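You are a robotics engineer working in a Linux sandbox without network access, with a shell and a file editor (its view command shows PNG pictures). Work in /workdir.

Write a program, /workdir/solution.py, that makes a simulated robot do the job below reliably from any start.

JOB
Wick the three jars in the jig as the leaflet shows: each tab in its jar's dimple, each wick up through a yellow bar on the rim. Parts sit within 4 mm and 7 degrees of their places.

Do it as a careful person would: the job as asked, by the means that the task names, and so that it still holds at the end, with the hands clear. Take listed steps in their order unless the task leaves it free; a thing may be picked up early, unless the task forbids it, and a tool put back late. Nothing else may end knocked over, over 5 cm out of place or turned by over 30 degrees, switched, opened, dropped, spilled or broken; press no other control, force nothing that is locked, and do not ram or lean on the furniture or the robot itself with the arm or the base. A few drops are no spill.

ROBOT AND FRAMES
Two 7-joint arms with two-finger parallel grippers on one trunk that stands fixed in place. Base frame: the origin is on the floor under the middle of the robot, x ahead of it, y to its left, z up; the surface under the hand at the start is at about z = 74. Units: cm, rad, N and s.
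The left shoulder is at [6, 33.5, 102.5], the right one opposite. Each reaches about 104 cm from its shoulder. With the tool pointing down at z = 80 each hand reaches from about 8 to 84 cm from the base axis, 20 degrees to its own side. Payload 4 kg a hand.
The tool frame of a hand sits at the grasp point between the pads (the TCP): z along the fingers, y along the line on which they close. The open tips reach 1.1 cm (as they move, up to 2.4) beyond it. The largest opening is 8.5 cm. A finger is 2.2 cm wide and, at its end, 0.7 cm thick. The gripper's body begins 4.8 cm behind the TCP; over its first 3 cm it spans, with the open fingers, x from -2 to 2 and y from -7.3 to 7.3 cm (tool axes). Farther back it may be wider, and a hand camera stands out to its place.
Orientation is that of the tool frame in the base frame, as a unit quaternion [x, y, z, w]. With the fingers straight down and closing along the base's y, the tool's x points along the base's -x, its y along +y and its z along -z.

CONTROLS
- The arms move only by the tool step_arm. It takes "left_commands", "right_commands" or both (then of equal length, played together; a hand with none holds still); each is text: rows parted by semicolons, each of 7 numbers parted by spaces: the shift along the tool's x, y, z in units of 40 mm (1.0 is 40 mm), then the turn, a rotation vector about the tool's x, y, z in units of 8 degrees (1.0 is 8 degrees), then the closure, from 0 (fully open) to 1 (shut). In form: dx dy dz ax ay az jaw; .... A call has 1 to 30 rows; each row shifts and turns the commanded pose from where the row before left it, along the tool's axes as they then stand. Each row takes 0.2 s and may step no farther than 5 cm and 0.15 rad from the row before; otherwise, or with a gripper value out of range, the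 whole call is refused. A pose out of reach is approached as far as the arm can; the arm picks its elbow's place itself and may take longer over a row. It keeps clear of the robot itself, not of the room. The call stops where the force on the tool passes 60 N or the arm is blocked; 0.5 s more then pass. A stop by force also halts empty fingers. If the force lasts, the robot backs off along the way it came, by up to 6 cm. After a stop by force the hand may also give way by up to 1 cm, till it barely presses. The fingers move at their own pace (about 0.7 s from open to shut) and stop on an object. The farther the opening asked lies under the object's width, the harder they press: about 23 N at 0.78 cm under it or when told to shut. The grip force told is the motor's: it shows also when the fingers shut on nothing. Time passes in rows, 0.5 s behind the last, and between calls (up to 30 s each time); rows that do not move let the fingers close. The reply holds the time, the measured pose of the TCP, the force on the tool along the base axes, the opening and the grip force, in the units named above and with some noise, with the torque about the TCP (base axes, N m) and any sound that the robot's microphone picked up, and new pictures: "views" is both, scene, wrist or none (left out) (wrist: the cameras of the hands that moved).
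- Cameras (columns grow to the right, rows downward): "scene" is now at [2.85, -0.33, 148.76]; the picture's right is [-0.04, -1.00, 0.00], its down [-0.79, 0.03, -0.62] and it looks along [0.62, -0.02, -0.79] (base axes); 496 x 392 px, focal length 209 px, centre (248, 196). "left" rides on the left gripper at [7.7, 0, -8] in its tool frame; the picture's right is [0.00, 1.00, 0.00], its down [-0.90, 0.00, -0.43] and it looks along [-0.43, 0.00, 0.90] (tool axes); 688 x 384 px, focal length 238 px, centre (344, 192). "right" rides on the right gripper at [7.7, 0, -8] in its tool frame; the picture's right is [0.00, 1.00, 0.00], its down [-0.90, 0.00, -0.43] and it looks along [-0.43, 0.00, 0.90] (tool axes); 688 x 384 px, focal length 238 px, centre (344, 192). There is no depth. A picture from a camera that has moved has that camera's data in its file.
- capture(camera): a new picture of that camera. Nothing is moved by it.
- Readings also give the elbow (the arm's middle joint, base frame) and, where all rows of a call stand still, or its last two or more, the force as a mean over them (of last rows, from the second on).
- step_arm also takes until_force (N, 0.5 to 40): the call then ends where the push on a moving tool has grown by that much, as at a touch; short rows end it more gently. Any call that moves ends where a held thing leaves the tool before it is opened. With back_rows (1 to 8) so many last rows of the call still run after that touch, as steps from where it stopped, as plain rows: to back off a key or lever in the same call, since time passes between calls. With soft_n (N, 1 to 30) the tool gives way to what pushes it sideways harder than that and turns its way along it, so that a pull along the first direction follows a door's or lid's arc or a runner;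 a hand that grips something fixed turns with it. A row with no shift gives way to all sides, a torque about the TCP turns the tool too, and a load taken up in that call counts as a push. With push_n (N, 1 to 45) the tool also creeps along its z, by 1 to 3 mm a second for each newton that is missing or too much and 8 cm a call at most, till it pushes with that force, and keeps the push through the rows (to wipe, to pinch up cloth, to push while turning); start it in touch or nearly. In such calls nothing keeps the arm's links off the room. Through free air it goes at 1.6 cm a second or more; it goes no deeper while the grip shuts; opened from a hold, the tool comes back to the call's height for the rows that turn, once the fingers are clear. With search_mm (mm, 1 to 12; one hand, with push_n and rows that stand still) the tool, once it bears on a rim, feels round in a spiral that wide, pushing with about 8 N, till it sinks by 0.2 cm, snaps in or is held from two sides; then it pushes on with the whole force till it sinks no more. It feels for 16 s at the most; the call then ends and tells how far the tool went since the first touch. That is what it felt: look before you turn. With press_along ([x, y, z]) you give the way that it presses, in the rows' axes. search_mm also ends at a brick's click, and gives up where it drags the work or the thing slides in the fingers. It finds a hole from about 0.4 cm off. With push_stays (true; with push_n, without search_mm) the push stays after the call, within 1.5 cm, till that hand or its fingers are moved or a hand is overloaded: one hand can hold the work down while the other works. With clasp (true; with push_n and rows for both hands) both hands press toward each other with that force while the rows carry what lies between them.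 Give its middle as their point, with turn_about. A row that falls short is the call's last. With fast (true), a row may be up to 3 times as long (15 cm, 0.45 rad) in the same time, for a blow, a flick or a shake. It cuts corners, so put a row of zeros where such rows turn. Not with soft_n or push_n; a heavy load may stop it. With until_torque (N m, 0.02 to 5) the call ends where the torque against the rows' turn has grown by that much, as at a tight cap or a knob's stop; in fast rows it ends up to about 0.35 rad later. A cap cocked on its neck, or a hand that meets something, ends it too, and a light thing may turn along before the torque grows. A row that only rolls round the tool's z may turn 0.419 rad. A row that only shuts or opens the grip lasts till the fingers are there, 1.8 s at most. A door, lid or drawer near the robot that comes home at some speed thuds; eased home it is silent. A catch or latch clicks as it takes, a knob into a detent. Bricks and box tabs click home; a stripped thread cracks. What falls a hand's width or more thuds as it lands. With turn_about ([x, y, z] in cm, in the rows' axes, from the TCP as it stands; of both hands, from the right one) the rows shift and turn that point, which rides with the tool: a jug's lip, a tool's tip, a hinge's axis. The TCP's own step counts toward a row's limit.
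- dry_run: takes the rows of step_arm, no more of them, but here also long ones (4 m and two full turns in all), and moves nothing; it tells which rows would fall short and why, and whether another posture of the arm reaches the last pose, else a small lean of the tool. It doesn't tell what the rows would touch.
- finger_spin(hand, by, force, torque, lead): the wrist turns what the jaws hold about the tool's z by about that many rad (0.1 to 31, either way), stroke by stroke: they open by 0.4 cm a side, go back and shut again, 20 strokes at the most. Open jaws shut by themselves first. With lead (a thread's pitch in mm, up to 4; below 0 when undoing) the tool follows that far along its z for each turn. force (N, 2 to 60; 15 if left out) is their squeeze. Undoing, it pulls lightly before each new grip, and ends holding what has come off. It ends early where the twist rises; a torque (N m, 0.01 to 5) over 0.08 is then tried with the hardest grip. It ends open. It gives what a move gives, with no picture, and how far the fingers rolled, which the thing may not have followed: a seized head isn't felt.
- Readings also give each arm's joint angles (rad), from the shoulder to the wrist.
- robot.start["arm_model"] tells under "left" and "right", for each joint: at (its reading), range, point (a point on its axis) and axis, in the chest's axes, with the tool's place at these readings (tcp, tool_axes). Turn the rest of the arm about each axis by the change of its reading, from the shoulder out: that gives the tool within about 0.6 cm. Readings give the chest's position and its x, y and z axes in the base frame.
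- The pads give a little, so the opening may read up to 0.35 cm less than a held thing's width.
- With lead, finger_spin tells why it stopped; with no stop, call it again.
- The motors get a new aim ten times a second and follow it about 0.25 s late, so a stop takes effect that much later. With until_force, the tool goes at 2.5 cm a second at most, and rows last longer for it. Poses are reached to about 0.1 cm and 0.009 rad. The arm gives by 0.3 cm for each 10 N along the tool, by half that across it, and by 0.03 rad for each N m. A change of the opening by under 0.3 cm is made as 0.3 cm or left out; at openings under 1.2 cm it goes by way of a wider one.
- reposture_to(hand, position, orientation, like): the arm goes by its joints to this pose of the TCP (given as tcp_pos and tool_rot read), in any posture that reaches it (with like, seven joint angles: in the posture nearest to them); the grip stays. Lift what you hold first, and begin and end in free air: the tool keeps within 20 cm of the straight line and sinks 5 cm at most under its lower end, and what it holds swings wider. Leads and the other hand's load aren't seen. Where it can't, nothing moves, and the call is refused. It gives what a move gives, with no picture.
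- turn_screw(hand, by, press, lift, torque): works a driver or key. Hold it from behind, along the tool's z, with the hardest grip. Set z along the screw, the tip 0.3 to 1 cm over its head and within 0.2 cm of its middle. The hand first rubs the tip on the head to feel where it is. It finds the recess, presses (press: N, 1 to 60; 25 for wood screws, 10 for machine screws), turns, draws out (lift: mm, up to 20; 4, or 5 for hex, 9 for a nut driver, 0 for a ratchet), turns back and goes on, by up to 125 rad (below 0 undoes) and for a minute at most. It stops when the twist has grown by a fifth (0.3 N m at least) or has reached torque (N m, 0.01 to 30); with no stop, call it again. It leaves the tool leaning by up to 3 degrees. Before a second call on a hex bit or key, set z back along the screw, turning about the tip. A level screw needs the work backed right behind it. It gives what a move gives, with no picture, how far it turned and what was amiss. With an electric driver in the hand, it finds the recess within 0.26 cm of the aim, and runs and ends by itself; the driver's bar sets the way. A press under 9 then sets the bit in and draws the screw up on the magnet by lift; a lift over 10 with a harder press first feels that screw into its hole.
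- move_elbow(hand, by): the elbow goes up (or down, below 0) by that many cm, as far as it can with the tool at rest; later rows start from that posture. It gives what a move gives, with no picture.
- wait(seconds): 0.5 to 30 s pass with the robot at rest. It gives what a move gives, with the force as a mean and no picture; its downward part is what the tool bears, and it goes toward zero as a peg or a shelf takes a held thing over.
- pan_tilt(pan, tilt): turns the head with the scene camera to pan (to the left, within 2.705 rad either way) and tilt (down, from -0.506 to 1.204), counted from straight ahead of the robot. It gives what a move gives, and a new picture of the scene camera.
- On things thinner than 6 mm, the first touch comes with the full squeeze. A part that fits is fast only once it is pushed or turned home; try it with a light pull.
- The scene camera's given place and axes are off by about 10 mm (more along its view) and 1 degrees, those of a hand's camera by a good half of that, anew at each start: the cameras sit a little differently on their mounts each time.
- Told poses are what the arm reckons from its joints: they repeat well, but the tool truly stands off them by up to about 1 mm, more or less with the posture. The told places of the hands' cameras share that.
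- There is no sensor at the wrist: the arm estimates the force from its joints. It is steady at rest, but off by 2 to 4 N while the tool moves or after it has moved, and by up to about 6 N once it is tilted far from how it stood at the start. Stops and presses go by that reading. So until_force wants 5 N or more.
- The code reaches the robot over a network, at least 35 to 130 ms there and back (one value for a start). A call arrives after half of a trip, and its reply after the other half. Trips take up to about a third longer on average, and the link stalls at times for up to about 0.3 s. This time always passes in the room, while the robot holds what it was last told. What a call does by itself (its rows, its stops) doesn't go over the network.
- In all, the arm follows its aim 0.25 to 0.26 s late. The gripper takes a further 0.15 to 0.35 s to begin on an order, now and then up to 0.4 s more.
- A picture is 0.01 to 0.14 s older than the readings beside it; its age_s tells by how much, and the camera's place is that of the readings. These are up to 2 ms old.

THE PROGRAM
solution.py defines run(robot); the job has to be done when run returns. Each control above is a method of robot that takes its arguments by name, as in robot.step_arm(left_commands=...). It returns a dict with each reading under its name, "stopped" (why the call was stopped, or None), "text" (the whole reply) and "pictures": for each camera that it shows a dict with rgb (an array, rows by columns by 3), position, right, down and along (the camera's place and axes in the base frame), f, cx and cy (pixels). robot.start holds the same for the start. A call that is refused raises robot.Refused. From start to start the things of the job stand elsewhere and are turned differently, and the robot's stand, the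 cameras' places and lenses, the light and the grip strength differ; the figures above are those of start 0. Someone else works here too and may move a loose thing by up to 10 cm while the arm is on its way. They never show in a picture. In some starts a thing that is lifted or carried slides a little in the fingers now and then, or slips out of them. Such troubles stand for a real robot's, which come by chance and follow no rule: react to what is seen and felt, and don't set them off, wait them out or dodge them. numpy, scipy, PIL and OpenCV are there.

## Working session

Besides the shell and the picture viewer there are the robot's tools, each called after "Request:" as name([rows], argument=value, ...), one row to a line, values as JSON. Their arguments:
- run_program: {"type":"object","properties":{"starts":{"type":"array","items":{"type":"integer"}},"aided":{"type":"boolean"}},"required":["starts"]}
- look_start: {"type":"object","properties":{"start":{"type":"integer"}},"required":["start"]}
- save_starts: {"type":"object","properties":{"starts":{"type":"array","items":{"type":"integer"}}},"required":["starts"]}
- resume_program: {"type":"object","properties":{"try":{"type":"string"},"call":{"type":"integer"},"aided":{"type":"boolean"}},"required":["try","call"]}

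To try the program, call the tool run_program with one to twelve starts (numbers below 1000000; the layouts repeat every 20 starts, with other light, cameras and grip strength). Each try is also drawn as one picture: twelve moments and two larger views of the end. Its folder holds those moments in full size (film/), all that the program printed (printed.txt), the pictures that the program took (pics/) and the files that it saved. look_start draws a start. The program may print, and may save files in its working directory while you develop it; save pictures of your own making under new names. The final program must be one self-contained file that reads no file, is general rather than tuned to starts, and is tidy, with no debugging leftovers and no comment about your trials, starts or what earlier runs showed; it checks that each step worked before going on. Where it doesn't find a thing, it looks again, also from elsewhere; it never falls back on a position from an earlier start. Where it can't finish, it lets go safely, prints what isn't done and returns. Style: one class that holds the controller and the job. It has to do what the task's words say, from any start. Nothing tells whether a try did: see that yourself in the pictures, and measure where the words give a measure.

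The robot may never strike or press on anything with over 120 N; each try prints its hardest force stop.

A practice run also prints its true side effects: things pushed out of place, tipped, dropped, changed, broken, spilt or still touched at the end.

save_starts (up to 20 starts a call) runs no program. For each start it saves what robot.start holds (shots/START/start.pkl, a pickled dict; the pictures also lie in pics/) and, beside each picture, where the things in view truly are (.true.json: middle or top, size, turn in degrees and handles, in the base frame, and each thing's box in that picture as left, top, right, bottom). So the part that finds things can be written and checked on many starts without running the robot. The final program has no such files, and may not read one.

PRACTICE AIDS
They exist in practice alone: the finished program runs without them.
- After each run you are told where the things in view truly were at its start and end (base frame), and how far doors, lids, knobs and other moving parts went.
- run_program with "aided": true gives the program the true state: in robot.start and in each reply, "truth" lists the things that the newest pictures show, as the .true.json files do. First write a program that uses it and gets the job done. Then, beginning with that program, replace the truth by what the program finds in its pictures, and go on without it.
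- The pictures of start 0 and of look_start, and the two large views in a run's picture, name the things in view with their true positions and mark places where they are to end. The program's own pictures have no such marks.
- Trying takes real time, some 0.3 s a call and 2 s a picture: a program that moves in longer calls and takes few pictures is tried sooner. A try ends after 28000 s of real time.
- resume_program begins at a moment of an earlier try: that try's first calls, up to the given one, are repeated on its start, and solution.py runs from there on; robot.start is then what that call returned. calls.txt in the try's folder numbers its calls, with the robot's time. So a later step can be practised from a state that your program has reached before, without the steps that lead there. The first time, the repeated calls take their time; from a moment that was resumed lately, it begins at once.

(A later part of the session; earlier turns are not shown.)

```bash
cd /workdir && cat src/c_motion.py
```

```text
class WickingJob:
    """Drives the two arms and does the job."""

    def __init__(self, robot):
        self.robot = robot
        self.reading = robot.start
        self.aim = {hand: self.pose(hand) for hand in HANDS}
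        self.gap = {hand: FULL_GAP for hand in HANDS}
        self.mount = {hand: np.zeros(6) for hand in HANDS}
        self.wood = {hand: np.zeros(3) for hand in HANDS}
        self.parked = set()
        self.load = None
        self.dice = np.random.default_rng(0)
        self.table = 74.0
        self.wall = -47.0
        self.things = []
        self.jig = None
        self.stations = [Record(slot=slot, parts={}, tries=dict.fromkeys(KINDS, 0)) for slot in (1, 0, -1)]

    # ------------------------------------------------------------------ kinematics

    def pose(self, hand):
        return (np.array(self.reading[hand + "_tcp_pos"], float),
                Rotation.from_quat(self.reading[hand + "_tool_rot"]).as_matrix())

    def joints(self, hand):
        return np.array(self.reading[hand + "_joint angles"], float)

    def forward(self, hand, q):
        """TCP, tool axes, joint points and joint axes for a batch of postures."""
        model = self.robot.start["arm_model"][hand]
        axes = np.tile(np.array(self.robot.start["chest axes"], float).T, (len(q), 1, 1))
        shift = np.tile(np.array(self.robot.start["chest position"], float), (len(q), 1))
        points, directions = [], []
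        for i in range(7):
            point, axis = np.array(model["point"][i]), unit(np.array(model["axis"][i]))
            points.append(axes @ point + shift)
            directions.append(axes @ axis)
            axes = axes @ turn(np.outer(q[:, i] - model["at"][i], axis))
            shift = points[-1] - axes @ point
        return (axes @ np.array(model["tcp"]) + shift, axes @ np.array(model["tool_axes"]).T,
                np.stack(points, 1), np.stack(directions, 1))

    def ik_step(self, hand, q, place, axes):
        """The least joint motion toward these poses, as the arm makes it, and what was missing."""
        tcp, now, points, directions = self.forward(hand, q)
        jacobian = np.concatenate([np.cross(directions, tcp[:, None] - points) / 100, directions], 2)
        miss = np.concatenate([(place - tcp) / 100, rotvec(axes @ now.transpose(0, 2, 1))], 1)
        square = jacobian.transpose(0, 2, 1) @ jacobian + 1e-5 * np.eye(6)
        step = (jacobian @ np.linalg.solve(square, miss[..., None]))[..., 0]
        step /= np.maximum(1, np.abs(step).max(1, keepdims=True) / 0.4)
        return q + step, np.linalg.norm(miss * [100, 100, 100, 20, 20, 20], axis=1)

    def ease(self, hand, q):
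        """Room left to joint limits, wall and other arm: 1 is plenty, 0 is none."""
        limits = np.array(self.robot.start["arm_model"][hand]["range"])
        tcp, axes, points, _ = self.forward(hand, q)
        room = np.minimum(q - limits[:, 0], limits[:, 1] - q).min(1)
        links = np.concatenate([points[:, 2:], (tcp - 6 * axes[:, :, 2])[:, None],
                                (tcp + axes @ [6.0, 0.0, -9.0])[:, None]], 1)
        other = HANDS[hand == "left"]
        far_tcp, _, far, _ = self.forward(other, self.joints(other)[None])
        far = np.concatenate([far[0, 2:], (far[0, 6:] + far_tcp) / 2, far_tcp])
        apart = np.linalg.norm(links[:, :, None] - far, axis=-1).min((1, 2))
        return np.min([(room - 0.05) / 0.35, (q[:, 3] - 0.3) / 0.5, (apart - 17) / 6,
                       (links[..., 1].min(1) - 8 - self.wall) / 5,
                       (points[:, 3, 2] - self.table - 25) / 10,
                       (points[:, 4:, 2].min(1) - self.table - 11) / 4, np.ones(len(q))], 0)

    def follow(self, hand, q, place, axes, steps):
        """Predict straight moves: the end postures, the least ease on the way, the joint travel."""
        start, start_axes, _, _ = self.forward(hand, q)
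        swing = rotvec(axes @ start_axes.transpose(0, 2, 1))
        least, travel = np.ones(len(q)), np.zeros(len(q))
        for share in [*np.linspace(0, 1, steps + 1)[1:], 1.0, 1.0]:
            after, miss = self.ik_step(hand, q, start + share * (place - start),
                                       turn(share * swing) @ start_axes)
            travel += np.linalg.norm(after - q, axis=1)
            q = after
            least = np.minimum(least, self.ease(hand, q))
        return q, np.where(miss < 0.2, least, -1 - miss), travel

    def postures(self, hand, place, axes):
        """Postures with the elbow swung to either side for each pose: (pose index, q, ease)."""
        model = self.robot.start["arm_model"][hand]
        sense = np.sign(model["axis"][0][2])
        swings = np.array([-0.7, -0.35, 0.0, 0.35, 0.7])
        index, swing = np.repeat(np.arange(len(place)), len(swings)), np.tile(swings, len(place))
        place, axes = place[index], axes[index]
        reach = place - 31 * axes[:, :, 2] - model["point"][1]
        bearing = np.arctan2(reach[:, 1], reach[:, 0])
        roll = wrap(np.arctan2(axes[:, 0, 1], -axes[:, 1, 1]) - bearing)
        q = np.tile([0.0, 0.65, 0.0, 1.55, 0.0, 0.7, 0.0], (len(index), 1))
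        q[:, 0], q[:, 2], q[:, 6] = sense * bearing + swing, 1.8 * swing, sense * roll
        for _ in range(16):
            q, miss = self.ik_step(hand, q, place, axes)
        q = wrap(q)
        return index, q, np.where(miss < 0.05, self.ease(hand, q), -1 - miss)

    def floor(self, points):
        """The height of the table, or of a tray's floor, under these points."""
        inside = [beside(tray, points) < 0 for tray in self.known("tray")]
        return self.table + TRAY_FLOOR * np.any([np.zeros(points.shape[:-1]), *inside], 0)

    def clearance(self, place, axes, gap, ignore=()):
        """The least distance of the hand, at each of these poses, from the room and the known things."""
        shape = hand_hull(gap)
        hull = place[:, None] + shape @ axes.transpose(0, 2, 1)
        above = (hull[..., 2] - self.floor(hull)) * np.where(shape[:, 2] > -2, 4.0, 0.5)
        least = np.minimum(above, hull[..., 1] - self.wall - 1).min(1)
        for thing in self.things:
            if not any(thing is other for other in ignore):
                least = np.minimum(least, distance_to(thing, hull).min(1))
        return least

    def choose(self, hand, plans):
        """The best of these plans, with the posture to begin it in; None if the arm can follow none.

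        A plan has a list of poses, joined by straight moves, and a cost of its own.
        """
        plans, best = sorted(plans, key=lambda plan: plan.cost), None
        for first in range(0, len(plans), 150):
            if best and best.total < plans[first].cost + 2.5:
                break
            for plan in self.rehearse(hand, plans[first:first + 150]):
                if best is None or plan.total < best.total:
                    best = plan
        return best

    def rehearse(self, hand, plans):
        """The plans that the arm can follow, once for each posture, with their whole cost."""
        legs = [(np.array([plan.poses[i][0] for plan in plans]),
                 np.array([plan.poses[i][1] for plan in plans])) for i in range(len(plans[0].poses))]
        index, first, least = self.postures(hand, *legs[0])
        q, travel = first, 0.3 * np.linalg.norm(first - self.joints(hand), axis=1)
        for before, (place, axes) in zip(legs, legs[1:]):
            index, first, least, q, travel = (a[least > 0] for a in (index, first, least, q, travel))
            if not len(index):
                return []
            length = np.linalg.norm(place - before[0], axis=1).max()
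            swing = np.linalg.norm(rotvec(axes @ before[1].transpose(0, 2, 1)), axis=1).max()
            q, ease, moved = self.follow(hand, q, place[index], axes[index],
                                         int(max(length / 4, swing / 0.2)) + 1)
            least, travel = np.minimum(least, ease), travel + moved
        return [Record(**vars(plans[index[i]]), posture=first[i],
                       total=plans[index[i]].cost + 6 * (1 - least[i]) ** 2 + 0.4 * travel[i])
                for i in np.flatnonzero(least > 0)]

    # ------------------------------------------------------------------ motion

    def send(self, hand, rows, **options):
        """Play rows of (shift, turn) in the tool's axes, with the opening last asked for."""
        jaw = float(np.clip(1 - self.gap[hand] / FULL_GAP, 0, 1))
        text = "; ".join(" ".join(f"{v:.5f}" for v in (*shift / 4, *swing / (8 * DEG), jaw))
                         for shift, swing in rows)
        self.reading = self.robot.step_arm(**{hand + "_commands": text}, **options)
        return self.reading["stopped"]

    def move(self, hand, place, axes=None, step=4.0, **options):
        """Go straight to a pose; tells why the move was stopped, if it was."""
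        start, start_axes = self.aim[hand]
        place, axes = np.array(place, float), start_axes if axes is None else axes
        swing = rotvec(start_axes.T @ axes)
        if np.linalg.norm([*(place - start), *(10 * swing)]) < 0.01:
            return None
        count = int(max(np.linalg.norm(place - start) / step, np.linalg.norm(swing) / 0.14)) + 1
        rows = [((start_axes @ turn(swing * k / count)).T @ (place - start) / count, swing / count)
                for k in range(count)]
        stopped = None
        while rows and not stopped:
            stopped, rows = self.send(hand, rows[:30], **options), rows[30:]
        reached, reached_axes = self.pose(hand)
        if not stopped and (np.linalg.norm(reached - place) > 0.6
                            or np.linalg.norm(rotvec(reached_axes.T @ axes)) > 2.5 * DEG):
            stopped = "the arm fell short"
        self.aim[hand] = (reached, reached_axes) if stopped else (place, axes)
        return stopped

    def set_gap(self, hand, gap):
        """Open or shut the fingers; gives the opening that they then have."""
        self.gap[hand] = gap
        self.send(hand, [(np.zeros(3), np.zeros(3))])
        return self.reading[hand + "_finger_gap"]

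    def rise(self, hand):
        """Go straight up until the fingers are above everything on the table."""
        place = self.aim[hand][0]
        if place[2] < self.table + TRAVEL_HEIGHT - 0.5:
            self.move(hand, [*place[:2], self.table + TRAVEL_HEIGHT], step=3.0)

    def home(self, hand, out=0.0):
        axes = tool_axes(0.0, 5 * DEG)
        plans = [Record(poses=[(np.array([42 - less / 2, SIDE[hand] * (28 + out - less), self.table + 27]),
                                axes)], cost=less) for less in (0, 4, 8, 12)]
        return self.choose(hand, plans)

    def swing_is_clear(self, hand, posture):
        """Whether the arm can go by its joints to a posture without coming near anything."""
        q = np.linspace(self.joints(hand), posture, 12)
        place, axes, _, _ = self.forward(hand, q)
        ease = self.ease(hand, q)
        return ease.min() >= min(ease[0], 0) - 0.1 and self.clearance(place, axes, FULL_GAP)[1:].min() > 1

    def travel(self, hand, plan):
        """Bring the empty hand to a plan's first pose, if need be by way of a pose high and near."""
        self.rise(hand)
        self.parked.discard(hand)
        for stop in ([] if self.swing_is_clear(hand, plan.posture) else [self.home(hand)]) + [plan]:
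            if stop is None:
                continue
            place, axes = stop.poses[0]
            try:
                self.reading = self.robot.reposture_to(
                    hand=hand, position=[float(v) for v in place], like=[float(v) for v in stop.posture],
                    orientation=[float(v) for v in Rotation.from_matrix(axes).as_quat()])
            except self.robot.Refused:
                return False
            arrived = not self.reading["stopped"] and np.linalg.norm(self.pose(hand)[0] - place) < 0.6
            self.aim[hand] = (place, axes) if arrived else self.pose(hand)
            if not arrived:
                return False
        return True

    def park(self, hand):
        plan = self.home(hand, 18.0 if hand == "left" else 4.0)
        if hand not in self.parked and plan and self.travel(hand, plan):
            self.parked.add(hand)
```

```bash
cd /workdir && cat src/e_job.py
```

```text
    # ------------------------------------------------------------------ planning a carry

    def grips(self, part, frame, leans):
        """Ways to take a part from above; the leans are those of the tool once `frame` stands upright."""
        standing = tilt(part.axes) < 45 * DEG
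        for heading, lean in itertools.product(np.arange(0, 360, 90 if part.kind == "bar" else 30) * DEG, leans):
            axes = frame @ tool_axes(heading, lean)
            slant = np.arctan2(axes[2, 0], -axes[2, 2])
            if axes[2, 2] > -0.4 or abs(axes[2, 1]) > 0.5:
                continue
            grip = Record(axes=axes, heading=heading, cost=2 * abs(lean - 25 * DEG) + abs(axes[2, 1]))
            if part.kind == "jar":
                yield Record(**vars(grip), width=2 * JAR_RADIUS, gap=7.6,
                             place=part.at + part.axes[:, 2] * (4.8 if standing else 3.2))
            elif part.kind == "wick" and standing:
                grip.cost += 1.0 * (lean > 30 * DEG)
                ahead = 1.1 * np.cos(lean) + 2.4 * np.sin(lean) - 0.85
                yield Record(**vars(grip), width=WICK_WIDTH, gap=3.0,
                             place=part.at + frame @ ((WICK_LENGTH + 0.2) * UP - ahead * level(heading)))
            else:
                yield from self.low_grips(part, grip, slant)

    def low_grips(self, part, grip, slant):
        """Grips on a flat-lying part, with the lowest corner of the pads just above its support."""
        if part.kind == "wick":
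            spot, width, lifts = part.at + 3.6 * part.axes[:, 2], WICK_WIDTH, (0.15,)
        else:
            by_ends = abs(grip.axes[:, 1] @ part.axes[:, 0]) > 0.7
            spot, width, lifts = middle(part), 2 * BAR_HALF[int(not by_ends)], (0.25, 0.6, 1.0)
            grip.cost += 0.5 * (not by_ends)
        tip, sin, cos = tip_reach(width), np.sin(abs(slant)), np.cos(slant)
        wedge = np.clip(0.75 / np.tan(2 * abs(slant) + 1e-6), -1.0, 1.0)
        ahead = np.sign(slant) * (tip * sin - 1.1 * cos + wedge) * unit(np.cross(UP, grip.axes[:, 1]))
        support = max(self.floor(spot), spot[2] - 0.8)
        for lift in lifts:
            place = np.array([*spot[:2], support + lift + 1.1 * sin + tip * cos]) - ahead
            yield Record(**{**vars(grip), "cost": grip.cost + 5 * (lift - lifts[0])}, place=place, width=width,
                         gap=min(FULL_GAP, max(width + 1.6, 3.0)))

    def carry_heights(self, part, foot):
        """How low a part's foot can pass at first, for what share of the straight way, and how high after."""
        way = np.linspace(middle(part), foot, 41) * [1, 1, 0]
        reach = {"jar": 5.2, "wick": 3.0, "bar": 8.0}[part.kind]
        tops = [heights(thing)[1] * (distance_to(thing, way + middle(thing)[2] * UP) < reach)
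                for thing in self.things if thing is not part and thing.kind != "leaflet"]
        need = np.maximum.accumulate(np.max(tops, 0).clip(max(self.table + TRAY_LIP, heights(part)[0]))) + 1
        step = np.argmax(np.arange(41) * (need[-1] - need))
        return need[step], step / 40, need[-1]

    def plan_carry(self, hand, part, goals, frame, leans, slack=0.0):
        """The best way to carry a part to one of the goals: (foot, yaw of `frame` there, cost)."""
        extra = 4.0 * (tilt(frame) > 40 * DEG)
        profiles = [self.carry_heights(part, foot) for foot, _, _ in goals]
        under = [wick for wick in self.known("wick") if np.linalg.norm((wick.at - goals[0][0])[:2]) < 1]
        plans = []
        for grip in self.grips(part, frame, leans):
            room = min(self.clearance(grip.place[None], grip.axes[None], gap, [part])[0]
                       for gap in (grip.gap, grip.width))
            if room < 0.15:
                continue
            grip.cost += 2 * max(0, 1 - room) + self.dice.uniform(0, min(part.misses, 3))
            swings = spin(np.array([yaw for _, yaw, _ in goals])) @ frame.T
            places = (np.array([foot for foot, _, _ in goals]) + UP * BODIES[part.kind][2] / 2
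                      + swings @ (grip.place - middle(part)))
            rooms = self.clearance(places + slack * UP, swings @ grip.axes, min(FULL_GAP, grip.width + 1.2),
                                   [part, *under])
            hover = np.array([*grip.place[:2], max(self.table + TRAVEL_HEIGHT, grip.place[2] + 8)])
            for (foot, yaw, cost), (low, share, high), swing, place, there in zip(goals, profiles, swings, places, rooms):
                if there < 0.3 or np.linalg.norm(rotvec(swing)) > 160 * DEG:
                    continue
                cost += grip.cost + 2 * max(0, 0.8 - there)
                cost += 0.8 * abs(np.sin(grip.heading + yaw - bearing(self.jig.axes[:, 0]))) * (part.kind != "bar")
                start, end = grip.place + UP * (extra - heights(part)[0]), place + UP * (extra - foot[2])
                between, halfway = start + share * (end - start), turn(share * rotvec(swing)) @ grip.axes
                poses = [(hover, grip.axes), (grip.place, grip.axes), (start + low * UP, grip.axes),
                         (between + low * UP, halfway), (between + high * UP, halfway),
                         (end + high * UP, swing @ grip.axes), (place + slack * UP, swing @ grip.axes)]
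                plans.append(Record(poses=poses, cost=cost, grip=grip, foot=foot))
        return self.choose(hand, plans)

    def plan_seating(self, hand, part, station):
        if tilt(part.axes) > 10 * DEG:
            return None
        yaws = bearing(self.jig.axes[:, 0]) + np.arange(90, 450, 180 if part.kind == "bar" else 30) * DEG
        goals = [(self.seat(part.kind, station), yaw, 0.0) for yaw in yaws]
        return self.plan_carry(hand, part, goals, part.axes, np.array([15, 25, 35]) * DEG)

    def free_spots(self, hand, part):
        """Places on the bare table in front of the trays, the nearest to a part first."""
        spots = grid((45, 16 * SIDE[hand]), (8, 20), 4.0, self.table).reshape(-1, 3)
        room = np.min([spots[:, 1] - self.wall - 8, *(distance_to(thing, spots + UP) for thing in self.things
                                                      if thing is not part)], 0)
        chosen = []
        for spot in sorted(spots[room > 6], key=lambda spot: np.linalg.norm(spot - part.at)):
            if all(np.linalg.norm(spot - other) > 9 for other in chosen):
                chosen.append(spot)
        return chosen[:5]

    def plan_righting(self, hand, part):
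        """A way to stand a part on the bare table, a bar turned as it will be needed.

        A bar on its back is turned on to its side first.
        """
        frames = [part.axes]
        if part.kind == "bar" and tilt(part.axes) > 125 * DEG:
            frames = [part.axes @ turn([sense * np.pi / 2, 0, 0]) for sense in (-1, 1)]
        across = bearing(self.jig.axes[:, 1])
        goals = [(spot, across + off, 0.03 * np.linalg.norm(spot - part.at) + 3 * abs(np.sin(off)) * (part.kind == "bar"))
                 for spot in self.free_spots(hand, part) for off in np.arange(0, 360, 30) * DEG]
        plans = [self.plan_carry(hand, part, goals, frame, np.arange(-55, 80, 10) * DEG, 0.6)
                 for frame in frames if goals]
        return min(filter(None, plans), key=lambda plan: plan.total, default=None)

    # ------------------------------------------------------------------ handling

    def fetch(self, hand, part, plan):
        """Come down on a part, following it by eye, and grip it; tells whether it is held."""
        grip, (at, axes) = plan.grip, (part.at, part.axes)
        if not self.travel(hand, plan):
            return False
        near = max(heights(part)[1] + 3.5 - grip.place[2], 3.0)
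        for rise, options in ((near, {}), (0.0, {"step": 1.5, "until_force": 8}), (0.0, {"step": 0.5})):
            view = self.look(hand)
            spots = part.at + line((0, 0, 0), BODIES[part.kind][2] * UP, 6)[0] @ part.axes.T
            if in_sight(view, spots).mean() > 0.8 and not self.refit(part, [view]) and part.misses < 2:
                return False
            swing = part.axes @ axes.T
            if np.linalg.norm(part.at - at) > 0.8 or np.linalg.norm(rotvec(swing)) > 8 * DEG:
                return False
            if self.gap[hand] != grip.gap:
                self.set_gap(hand, grip.gap)
            if self.move(hand, part.at + swing @ (grip.place - at) + rise * UP, swing @ grip.axes, **options):
                return False
        self.set_gap(hand, max(0.0, grip.width - 0.8))
        self.load = Record(hand=hand, part=part, width=grip.width, slid=0.0)
        return self.holds()

    def holds(self):
        gap = self.reading[self.load.hand + "_finger_gap"]
        return abs(gap - self.load.width) < min(0.35, self.load.width / 2)

    def haul(self, place, axes=None, **options):
        """Move the hand with its load; tells whether it still has it and nothing was in the way."""
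        hand, part = self.load.hand, self.load.part
        before, before_axes = self.aim[hand]
        stopped = self.move(hand, place, axes, **{"step": 3.0, **options})
        swing = self.aim[hand][1] @ before_axes.T
        part.at, part.axes = self.aim[hand][0] + swing @ (part.at - before), swing @ part.axes
        return self.holds() and (not stopped or "until_force" in options)

    def bring(self, foot, **options):
        """Move the load's foot to a place, a bar squarely across the jig."""
        part, (place, axes) = self.load.part, self.aim[self.load.hand]
        off = wrap(bearing(self.jig.axes[:, 1]) - bearing(part.axes[:, 0]), np.pi)
        swing = spin(off if part.kind == "bar" else 0.0)
        return self.haul(foot + swing @ (place - part.at), swing @ axes, **options)

    def watch_load(self):
        """Look how far the load has slid between the pads; gives the view."""
        load, part = self.load, self.load.part
        view, seen = self.look(load.hand), Record(**vars(part))
        contours = tab_contours() if part.kind == "wick" else None
        if contours and in_sight(view, part.at + contours[0][0][0]).mean() < 0.4:
            return view
        if self.refit(seen, [view], contours):
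            way = unit(np.cross(UP, self.aim[load.hand][1][:, 1]))
            slide = (seen.at - part.at) @ way
            if abs(load.slid + slide) < 0.8 and np.linalg.norm(seen.at - part.at - slide * way) < 0.45:
                part.at, load.slid = part.at + slide * way, load.slid + slide
        return view

    def take_aim(self, station):
        """Look at the load and at the station under it; tells whether both are as expected."""
        view = self.watch_load()
        found = self.refit_jig([view])
        if self.load.part.kind == "wick":
            found = self.refit(station.parts["jar"], [view], least=0.55) or found
        return found and self.holds()

    def touch_down(self, spot):
        """Lower the load on to a spot; tells how far above it the load comes to rest."""
        part = self.load.part
        rests = self.bring([*spot[:2], part.at[2]]) and self.bring(spot - UP, step=0.4, until_force=6)
        return part.at[2] - spot[2] if rests else np.inf

    def lower_into(self, station):
        """Lower the load until it rests in its seat; where it rests too high, feel round for the seat."""
        part = self.load.part
        entries, slack = {"jar": ((2.2,), 0.65), "wick": ((1.4,), 0.22), "bar": ((4.6, 1.3), 0.35)}[part.kind]
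        for entry in entries:
            if not (self.take_aim(station)
                    and self.bring(self.seat(part.kind, station) + entry * UP, step=1.0, until_force=6)):
                return False
        if not self.take_aim(station):
            return False
        seat = self.seat(part.kind, station)
        shifts = ((0, 0), (0, 1), (0, -1), (1, 0), (-1, 0))
        spots, highs = [seat + 0.25 * self.jig.axes[:, :2] @ shift for shift in shifts], []
        for spot in spots:
            highs.append(self.touch_down(spot))
            if highs[-1] < slack or highs[-1] < min(highs[0] - 0.25, slack + 0.3):
                return True
            if not (np.isfinite(highs[-1]) and self.bring(part.at + 0.8 * UP)):
                return False
        highs[0] -= 0.15
        return min(highs) < slack + 0.3 and np.isfinite(self.touch_down(spots[np.argmin(highs)]))

    def let_go(self):
        """Open the fingers and rise clear of what they held."""
        hand, self.load, width = self.load.hand, None, self.load.width
        self.set_gap(hand, min(FULL_GAP, width + 1.3))
        self.rise(hand)
        self.set_gap(hand, FULL_GAP)

    def put_down(self):
        """Set the load down on the bare table, or where it is if no free place can be reached."""
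        hand, part = self.load.hand, self.load.part
        place, axes = self.aim[hand]
        for spot in self.free_spots(hand, part):
            there = place + spot - part.at + UP * (self.carry_heights(part, spot)[2] - spot[2])
            if self.holds() and self.follow(hand, self.joints(hand)[None], there, axes, 12)[1][0] > 0:
                if self.haul([*place[:2], there[2]]):
                    self.haul(there)
                break
        self.lower_to_rest()

    def lower_to_rest(self):
        if self.holds():
            drop = heights(self.load.part)[0] - self.table
            self.haul(self.aim[self.load.hand][0] - UP * (drop + 0.6), step=0.4, until_force=5)
        self.let_go()

    def carry(self, hand, part, plan, station=None):
        """Carry a part to a station or to the bare table; tells whether it is then seen seated."""
        arrived = self.fetch(hand, part, plan) and all(self.haul(*pose) for pose in plan.poses[2:5])
        if arrived and station:
            self.watch_load()
        arrived = arrived and self.haul(*plan.poses[5])
        if arrived and station and self.lower_into(station):
            part.at = np.array([*part.at[:2], self.seat(part.kind, station)[2]])
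            station.parts[part.kind] = part
            self.let_go()
            views = self.glance(hand)
            self.refit_jig(views)
            if self.verify(hand, station, views):
                return True
        elif arrived and not station:
            self.lower_to_rest()
        elif self.load and self.holds():
            self.put_down()
        elif self.load:
            self.let_go()
        part.misses += 1
        self.rise(hand)
        self.search(hand, part.kind, middle(part))
        return False

    # ------------------------------------------------------------------ the job

    def tackle(self, kind, station):
        """Take one step toward having a part of this kind at a station; tells whether it is now there."""
        seat, strays = self.seat(kind, station), self.strays(station)
        hand = HAND_FOR[strays[0].kind if strays else kind]
        self.park(HANDS[hand == "left"])
        if not strays and not self.loose(kind):
            self.search(hand, kind, seat - [6, -16 * SIDE[hand], 0])
        parts = strays[:1] or sorted(self.loose(kind), key=lambda part: (
            part.misses, self.carry_heights(part, seat)[2], np.linalg.norm(part.at - seat)))
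        for part in [] if strays else parts:
            plan = self.plan_seating(hand, part, station)
            if plan:
                return self.carry(hand, part, plan, station)
        for part in parts:
            plan = self.plan_righting(hand, part)
            if plan:
                return self.carry(hand, part, plan)
        station.tries[kind] += TRIES // 2
        return False

    def next_step(self):
        """All jars, then all wicks, then all bars, each first to the pocket farthest from their side."""
        for done, kind in enumerate(KINDS):
            source = np.array([62.0, 35.0 * SIDE[HAND_FOR[kind]], self.table])
            for station in sorted(self.stations, key=lambda s: -np.linalg.norm(self.seat("jar", s) - source)):
                if len(station.parts) == done and station.tries[kind] < TRIES:
                    return kind, station
        return None, None

    def work(self):
        for hand in ("right", "left"):
            self.park(HANDS[hand == "left"])
            if not self.survey(hand):
                print(f"The things on the {hand} were not found.")
                return
        checked_by = None
        while True:
            kind, station = self.next_step()
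            hand = HAND_FOR.get(kind, "right")
            if checked_by != hand or kind is None:
                checked_by = hand if self.inspect(hand) else None
                if checked_by and kind is None:
                    return
            else:
                station.tries[kind] += 1
                if not self.tackle(kind, station):
                    checked_by = None

    def finish(self):
        """Let go safely, take the hands clear and tell what is left undone."""
        if self.load:
            self.put_down()
        for hand in HANDS:
            self.park(hand)
        for station, name in zip(self.stations, ("far", "middle", "near")):
            for kind in KINDS[len(station.parts):]:
                print(f"Not done: the {kind} at the {name} pocket.")


def run(robot):
    job = WickingJob(robot)
    try:
        job.work()
    except robot.Refused as refusal:
        print("The robot refused a call:", refusal)
    finally:
        job.finish()
```

```bash
cd /workdir && cat src/d_look.py
```

```text
    # ------------------------------------------------------------------ looking

    def known(self, kind):
        return [thing for thing in self.things if thing.kind == kind]

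    def loose(self, kind):
        """The known parts of a kind that are not in their places."""
        return [part for part in self.known(kind)
                if not any(station.parts.get(kind) is part for station in self.stations)]

    def note(self, kind, at, axes):
        self.things.append(Record(kind=kind, at=at, axes=axes, misses=0))
        return self.things[-1]

    def forget(self, *things):
        self.things = [thing for thing in self.things if not any(thing is other for other in things)]

    def look(self, hand):
        self.send(hand, [(np.zeros(3), np.zeros(3))] * 2, views="wrist")
        view = make_view(self.reading["pictures"][hand], self.mount[hand], self.pose(hand),
                         self.reading[hand + "_finger_gap"])
        return tint(hide_hand(view, 2 if self.load else 4), self.wood[hand])

    def tour(self, hand, centre, vantages=VANTAGES):
        """Views of the table round a point, from several sides."""
        side, views = SIDE[hand], []
        inward = unit(np.array([58.0, 20.0 * side, centre[2] + 1e-3]) - centre) * [1, 1, 0]
        self.set_gap(hand, FULL_GAP)
        for heading, lean, (x, y, z) in vantages:
            plans = []
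            for shift, swing in itertools.product((0, 4, 8, 12), (0, -25, 25, -50, 50)):
                axes = tool_axes((heading * side + swing) * DEG, lean * DEG)
                place = centre + [x, y * side, z] + shift * inward - axes @ CAMERA
                if self.clearance(place[None], axes[None], FULL_GAP)[0] > 2:
                    plans.append(Record(poses=[(place, axes)], cost=shift / 4 + abs(swing) / 25))
            plan = self.choose(hand, plans)
            if plan and self.travel(hand, plan):
                views.append(self.look(hand))
        return views

    def glance(self, hand):
        """Two slanting views of what the hand has just let go of, from above it."""
        (place, axes), views = self.aim[hand], []
        for angle in (135, 225, 180, 100, 260, 50, 310):
            there = place + 9 * level(bearing(np.cross(UP, axes[:, 1])) + angle * DEG)
            if (self.follow(hand, self.joints(hand)[None], there, axes, 5)[1][0] > 0
                    and self.clearance(np.linspace(self.aim[hand][0], there, 6), axes[None], FULL_GAP).min() > 1):
                self.move(hand, there)
                views.append(self.look(hand))
            if len(views) == 2:
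                break
        return views or [self.look(hand)]

    def survey(self, hand):
        """Find the tray on a hand's side, calibrate that hand's camera over it, and find the parts."""
        side = SIDE[hand]
        for x, y in ((53, 22), (58, 34), (58, 10), (44, 22)):
            views = self.tour(hand, np.array([x, y * side, self.table]), OVERVIEW)
            if not views:
                continue
            self.wood[hand] = wood_colour(views, self.table)
            trays = [tray for tray in find_trays([tint(views[0], self.wood[hand])], self.table)
                     if side * tray[0][1] > 0]
            if not trays:
                continue
            tray = trays[-(side > 0)][0]
            if hand == "right":
                self.find_room(views, tray)
            centre = tray - [4, 3 * side, 0]
            views += self.tour(hand, centre)
            if len(views) < 4:
                continue
            self.mount[hand], specks, misfit = calibrate(views, centre, self.table + TRAY_FLOOR)
            on_tray = np.linalg.norm(specks - tray, axis=1) < 10
            if misfit > 0.4 or on_tray.sum() < 15:
                self.mount[hand] = np.zeros(6)
                continue
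            table = np.percentile(specks[on_tray, 2], 15) - TRAY_FLOOR
            if abs(table - self.table) > 0.3:
                self.table = table
            self.wood[hand] = wood_colour(views, self.table)
            views = [tint(view, self.wood[hand]) for view in views]
            for at, yaw in find_trays(views, self.table) or trays:
                self.forget(*[old for old in self.known("tray") if np.linalg.norm(old.at - at) < 10])
                self.note("tray", at, spin(yaw))
            if not self.locate_jig(hand, views):
                return False
            for kind in KINDS:
                if HAND_FOR[kind] == hand:
                    self.scan(kind, views, centre)
                    if len(self.known(kind)) < 3:
                        self.search(hand, kind, centre)
            return True
        return False

    def find_room(self, views, tray):
        """The wall to the right of the right tray, and the leaflet behind the middle of the table."""
        at, _, score = find_border(views, tray - [0, 16, 0], -np.pi / 2, 30, 36, edge)
        self.wall = at[1] + 1 if score > 0.45 else tray[1] - 28
        at, yaw, score = find_border(views, np.array([68, tray[1] + 22, self.table]), 0.0, 25, 14, to_paper)
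        self.forget(*self.known("leaflet"))
        if score > 0.4:
            self.note("leaflet", at + [-0.5, 6, 0], spin(yaw))

    def locate_jig(self, hand, views):
        """Find the jig anywhere between the trays; what stands in it is taken to have gone with it."""
        for y in (0, 10, -10, None):
            empty = [station.slot for station in self.stations if not station.parts]
            filled = [station.slot for station in self.stations if station.parts]
            at, axes, score = find_jig(views, self.table, (60, 2), (18, 24), empty, filled)
            if score > 0.5:
                self.jig = self.jig or self.note("jig", at, axes)
                self.shift_jig(at, axes)
                return True
            if y is None:
                return False
            views = self.tour(hand, np.array([60.0, y, self.table]))

    def shift_jig(self, at, axes):
        swing, before = spin(bearing(axes[:, 0]) - bearing(self.jig.axes[:, 0])), self.jig.at
        for thing in [self.jig, *(part for station in self.stations for part in station.parts.values())]:
            thing.at, thing.axes = at + swing @ (thing.at - before), swing @ thing.axes

    def refit_jig(self, views):
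        empty = [station.slot for station in self.stations if not station.parts]
        spread = np.array([0.4, 0.4, 0, 0, 0, 0.03]) / (2 if len(views) == 1 else 1)
        at, axes, score = fit_contours(views, jig_contours(empty), self.jig.at, self.jig.axes, spread)
        if score > 0.42:
            self.shift_jig(at, axes)
        return score > 0.42

    def refit(self, part, views, contours=None, least=0.48):
        """Follow a part's small shifts over the table; tells whether it is still seen there."""
        fallen = tilt(part.axes) > 45 * DEG
        if part.kind == "bar":
            at, axes, score = fit_bar(views, part.at, part.axes, (1, 1, 0, 0, 0, 0.3))
        else:
            shape = wick_contours if part.kind == "wick" else jar_contours if fallen else rim_contours
            at, axes, score = fit_contours(views, contours or shape(), part.at, part.axes,
                                           (0.5, 0.5, 0, 0, 0, 0.1 * fallen))
            score += 0.3 * label_shows(views, at, axes) - 0.1 if shape is jar_contours else 0.0
        if score > least:
            part.at, part.axes = at, axes
        return score > least

    def footing(self, points):
        """The height at which an upright jar or wick would stand at these points."""
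        height = np.where(beside(self.jig, points) < 0, heights(self.jig)[1], self.floor(points))
        for station in self.stations:
            seat = self.seat("jar", station)
            inside = np.linalg.norm((points - seat)[..., :2], axis=-1) < 2.0
            height = np.where(inside, seat[2] + (DIMPLE_FLOOR + 0.2) * bool(station.parts), height)
        return height

    def scan(self, kind, views, centre, half=18.0):
        """Find anew the loose parts of a kind round a point."""
        def supports(spot):
            tops = [heights(thing)[1] for thing in (self.jig, *self.known("jar")) if beside(thing, spot) < 0]
            return [self.floor(spot), *tops, *(top - BAR_FEET for top in tops[1:])]

        def take(fits, least):
            for at, axes, score in sorted(fits, key=lambda fit: -fit[2]):
                spot = middle(Record(kind=kind, at=at, axes=axes))
                if (score > least and len(self.known(kind)) < 3
                        and all(distance_to(part, spot) > apart for part in self.known(kind))
                        and all(distance_to(leaflet, spot) > 0.5 for leaflet in self.known("leaflet"))):
                    self.note(kind, at, axes)

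        apart = {"jar": 2.2, "wick": 0.5, "bar": 0.4}[kind]
        before = [part for part in self.loose(kind) if np.abs(middle(part) - centre)[:2].max() < half - 4]
        self.forget(*before)
        points = grid(centre, half, 0.2, self.table)
        points[..., 2] = self.footing(points)
        if kind == "bar":
            take(find_bars(views, centre, half, self.table, supports), 0.6)
        elif kind == "jar":
            take(find_upright(views, rim_contours, points), 0.53)
            if len(self.known(kind)) < 3:
                take(find_fallen_jars(views, centre, half, self.table), 0.62)
        else:
            take(find_upright(views, wick_contours, points), 0.5)
            if len(self.known(kind)) < 3:
                take(find_fallen_wicks(views, centre, half, self.table), 0.56)
        for old, new in itertools.product(before, self.loose(kind)):
            if np.linalg.norm(middle(old) - middle(new)) < 1:
                new.misses = old.misses

    def search(self, hand, kind, near):
        """Look for the parts of a kind, first round a point and then farther afield."""
        near = np.array([*near[:2], self.table])
        farther = [np.array([x, y * SIDE[hand], self.table]) for x in (44, 66) for y in (-14, 12, 36)]
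        for centre in [near, *sorted(farther, key=lambda spot: np.linalg.norm(spot - near))]:
            views = self.tour(hand, centre)
            if len(views) >= 3:
                self.scan(kind, views, centre)
                if len(self.known(kind)) == 3:
                    return

    # ------------------------------------------------------------------ checking

    def seat(self, kind, station):
        """Where a part of this kind belongs at a station."""
        if kind == "jar":
            return self.jig.at + self.jig.axes @ [station.slot * POCKET_PITCH, 0, POCKET_FLOOR]
        return station.parts["jar"].at + UP * (DIMPLE_FLOOR if kind == "wick" else JAR_HEIGHT - BAR_FEET)

    def jar_is_seated(self, station, views):
        jar = station.parts["jar"]
        return self.refit(jar, views, least=0.45) and np.linalg.norm(jar.at - self.seat("jar", station)) < 0.5

    def wick_is_seated(self, station, views):
        wick, seat = station.parts["wick"], self.seat("wick", station)
        wick.at, wick.axes, _ = fit_contours(views, wick_contours(), seat, np.eye(3), (0.3, 0.3, 0, 0.1, 0.1, 0))
        return (trace(views, stick_contours(), wick.at[None], wick.axes)[0] > 0.4
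                and np.linalg.norm(wick.at - seat) < 0.33 and tilt(wick.axes) < 5 * DEG)

    def bar_is_seated(self, station, views):
        bar, seat = station.parts["bar"], self.seat("bar", station)
        across = self.jig.axes @ spin(np.pi / 2)
        bar.at, bar.axes, score = fit_bar(views, seat, across, (0.5, 0.5, 0.1, 0.03, 0.03, 0.2))
        threaded = fit_contours(views, stick_contours(16, 6.8), bar.at - UP * (JAR_HEIGHT - BAR_FEET - DIMPLE_FLOOR),
                                np.eye(3), (0.12, 0.12, 0, 0, 0, 0))[2]
        return (score > 0.6 and threaded > 0.3 and np.linalg.norm(bar.at - seat) < 0.37
                and abs(bar.axes[2, 0]) < 3 * DEG and abs(bar.axes[:, 0] @ self.jig.axes[:, 0]) < 6 * DEG)

    def judge(self, station, views):
        """Whether a station's topmost part is in its place; None if these views don't show."""
        kind = KINDS[len(station.parts) - 1]
        height = {"jar": JAR_HEIGHT, "wick": 5.0, "bar": 1.0}[kind]
        spots = self.seat(kind, station) + circle(2.0, height, 8)[0]
        views = [view for view in views if in_sight(view, spots).mean() > 0.8]
        if not views:
            return None
        if kind != "jar":
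            self.refit(station.parts["jar"], views)
        test = {"jar": self.jar_is_seated, "wick": self.wick_is_seated, "bar": self.bar_is_seated}[kind]
        return test(station, views)

    def verify(self, hand, station, views):
        """Check a station's topmost part, in doubt from closer by; one that is amiss is loose again."""
        if not station.parts or self.strays(station) or self.judge(station, views):
            return True
        views = self.tour(hand, self.seat("jar", station), INSPECTION)
        if len(views) < 2 or self.judge(station, views):
            return True
        station.parts.popitem()
        return False

    def strays(self, station):
        """The loose parts that are in the way at a station, the highest first."""
        seat = self.seat("jar", station)
        near = [part for kind in KINDS for part in self.loose(kind)
                if distance_to(part, np.array([*seat[:2], middle(part)[2]])) < JAR_RADIUS + 0.5]
        return sorted(near, key=lambda part: (part.kind != "bar", -middle(part)[2]))

    def inspect(self, hand):
        """Look the whole jig over; tells whether all that was placed is still in its place."""
        self.park(HANDS[hand == "left"])
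        views = self.tour(hand, self.jig.at, INSPECTION)
        if len(views) >= 2 and not self.refit_jig(views):
            self.locate_jig(hand, views)
        for station in self.stations:
            kind = KINDS[len(station.parts) - 1]
            if not self.verify(hand, station, views):
                self.search(hand, kind, self.seat("jar", station))
                return False
        return True
```

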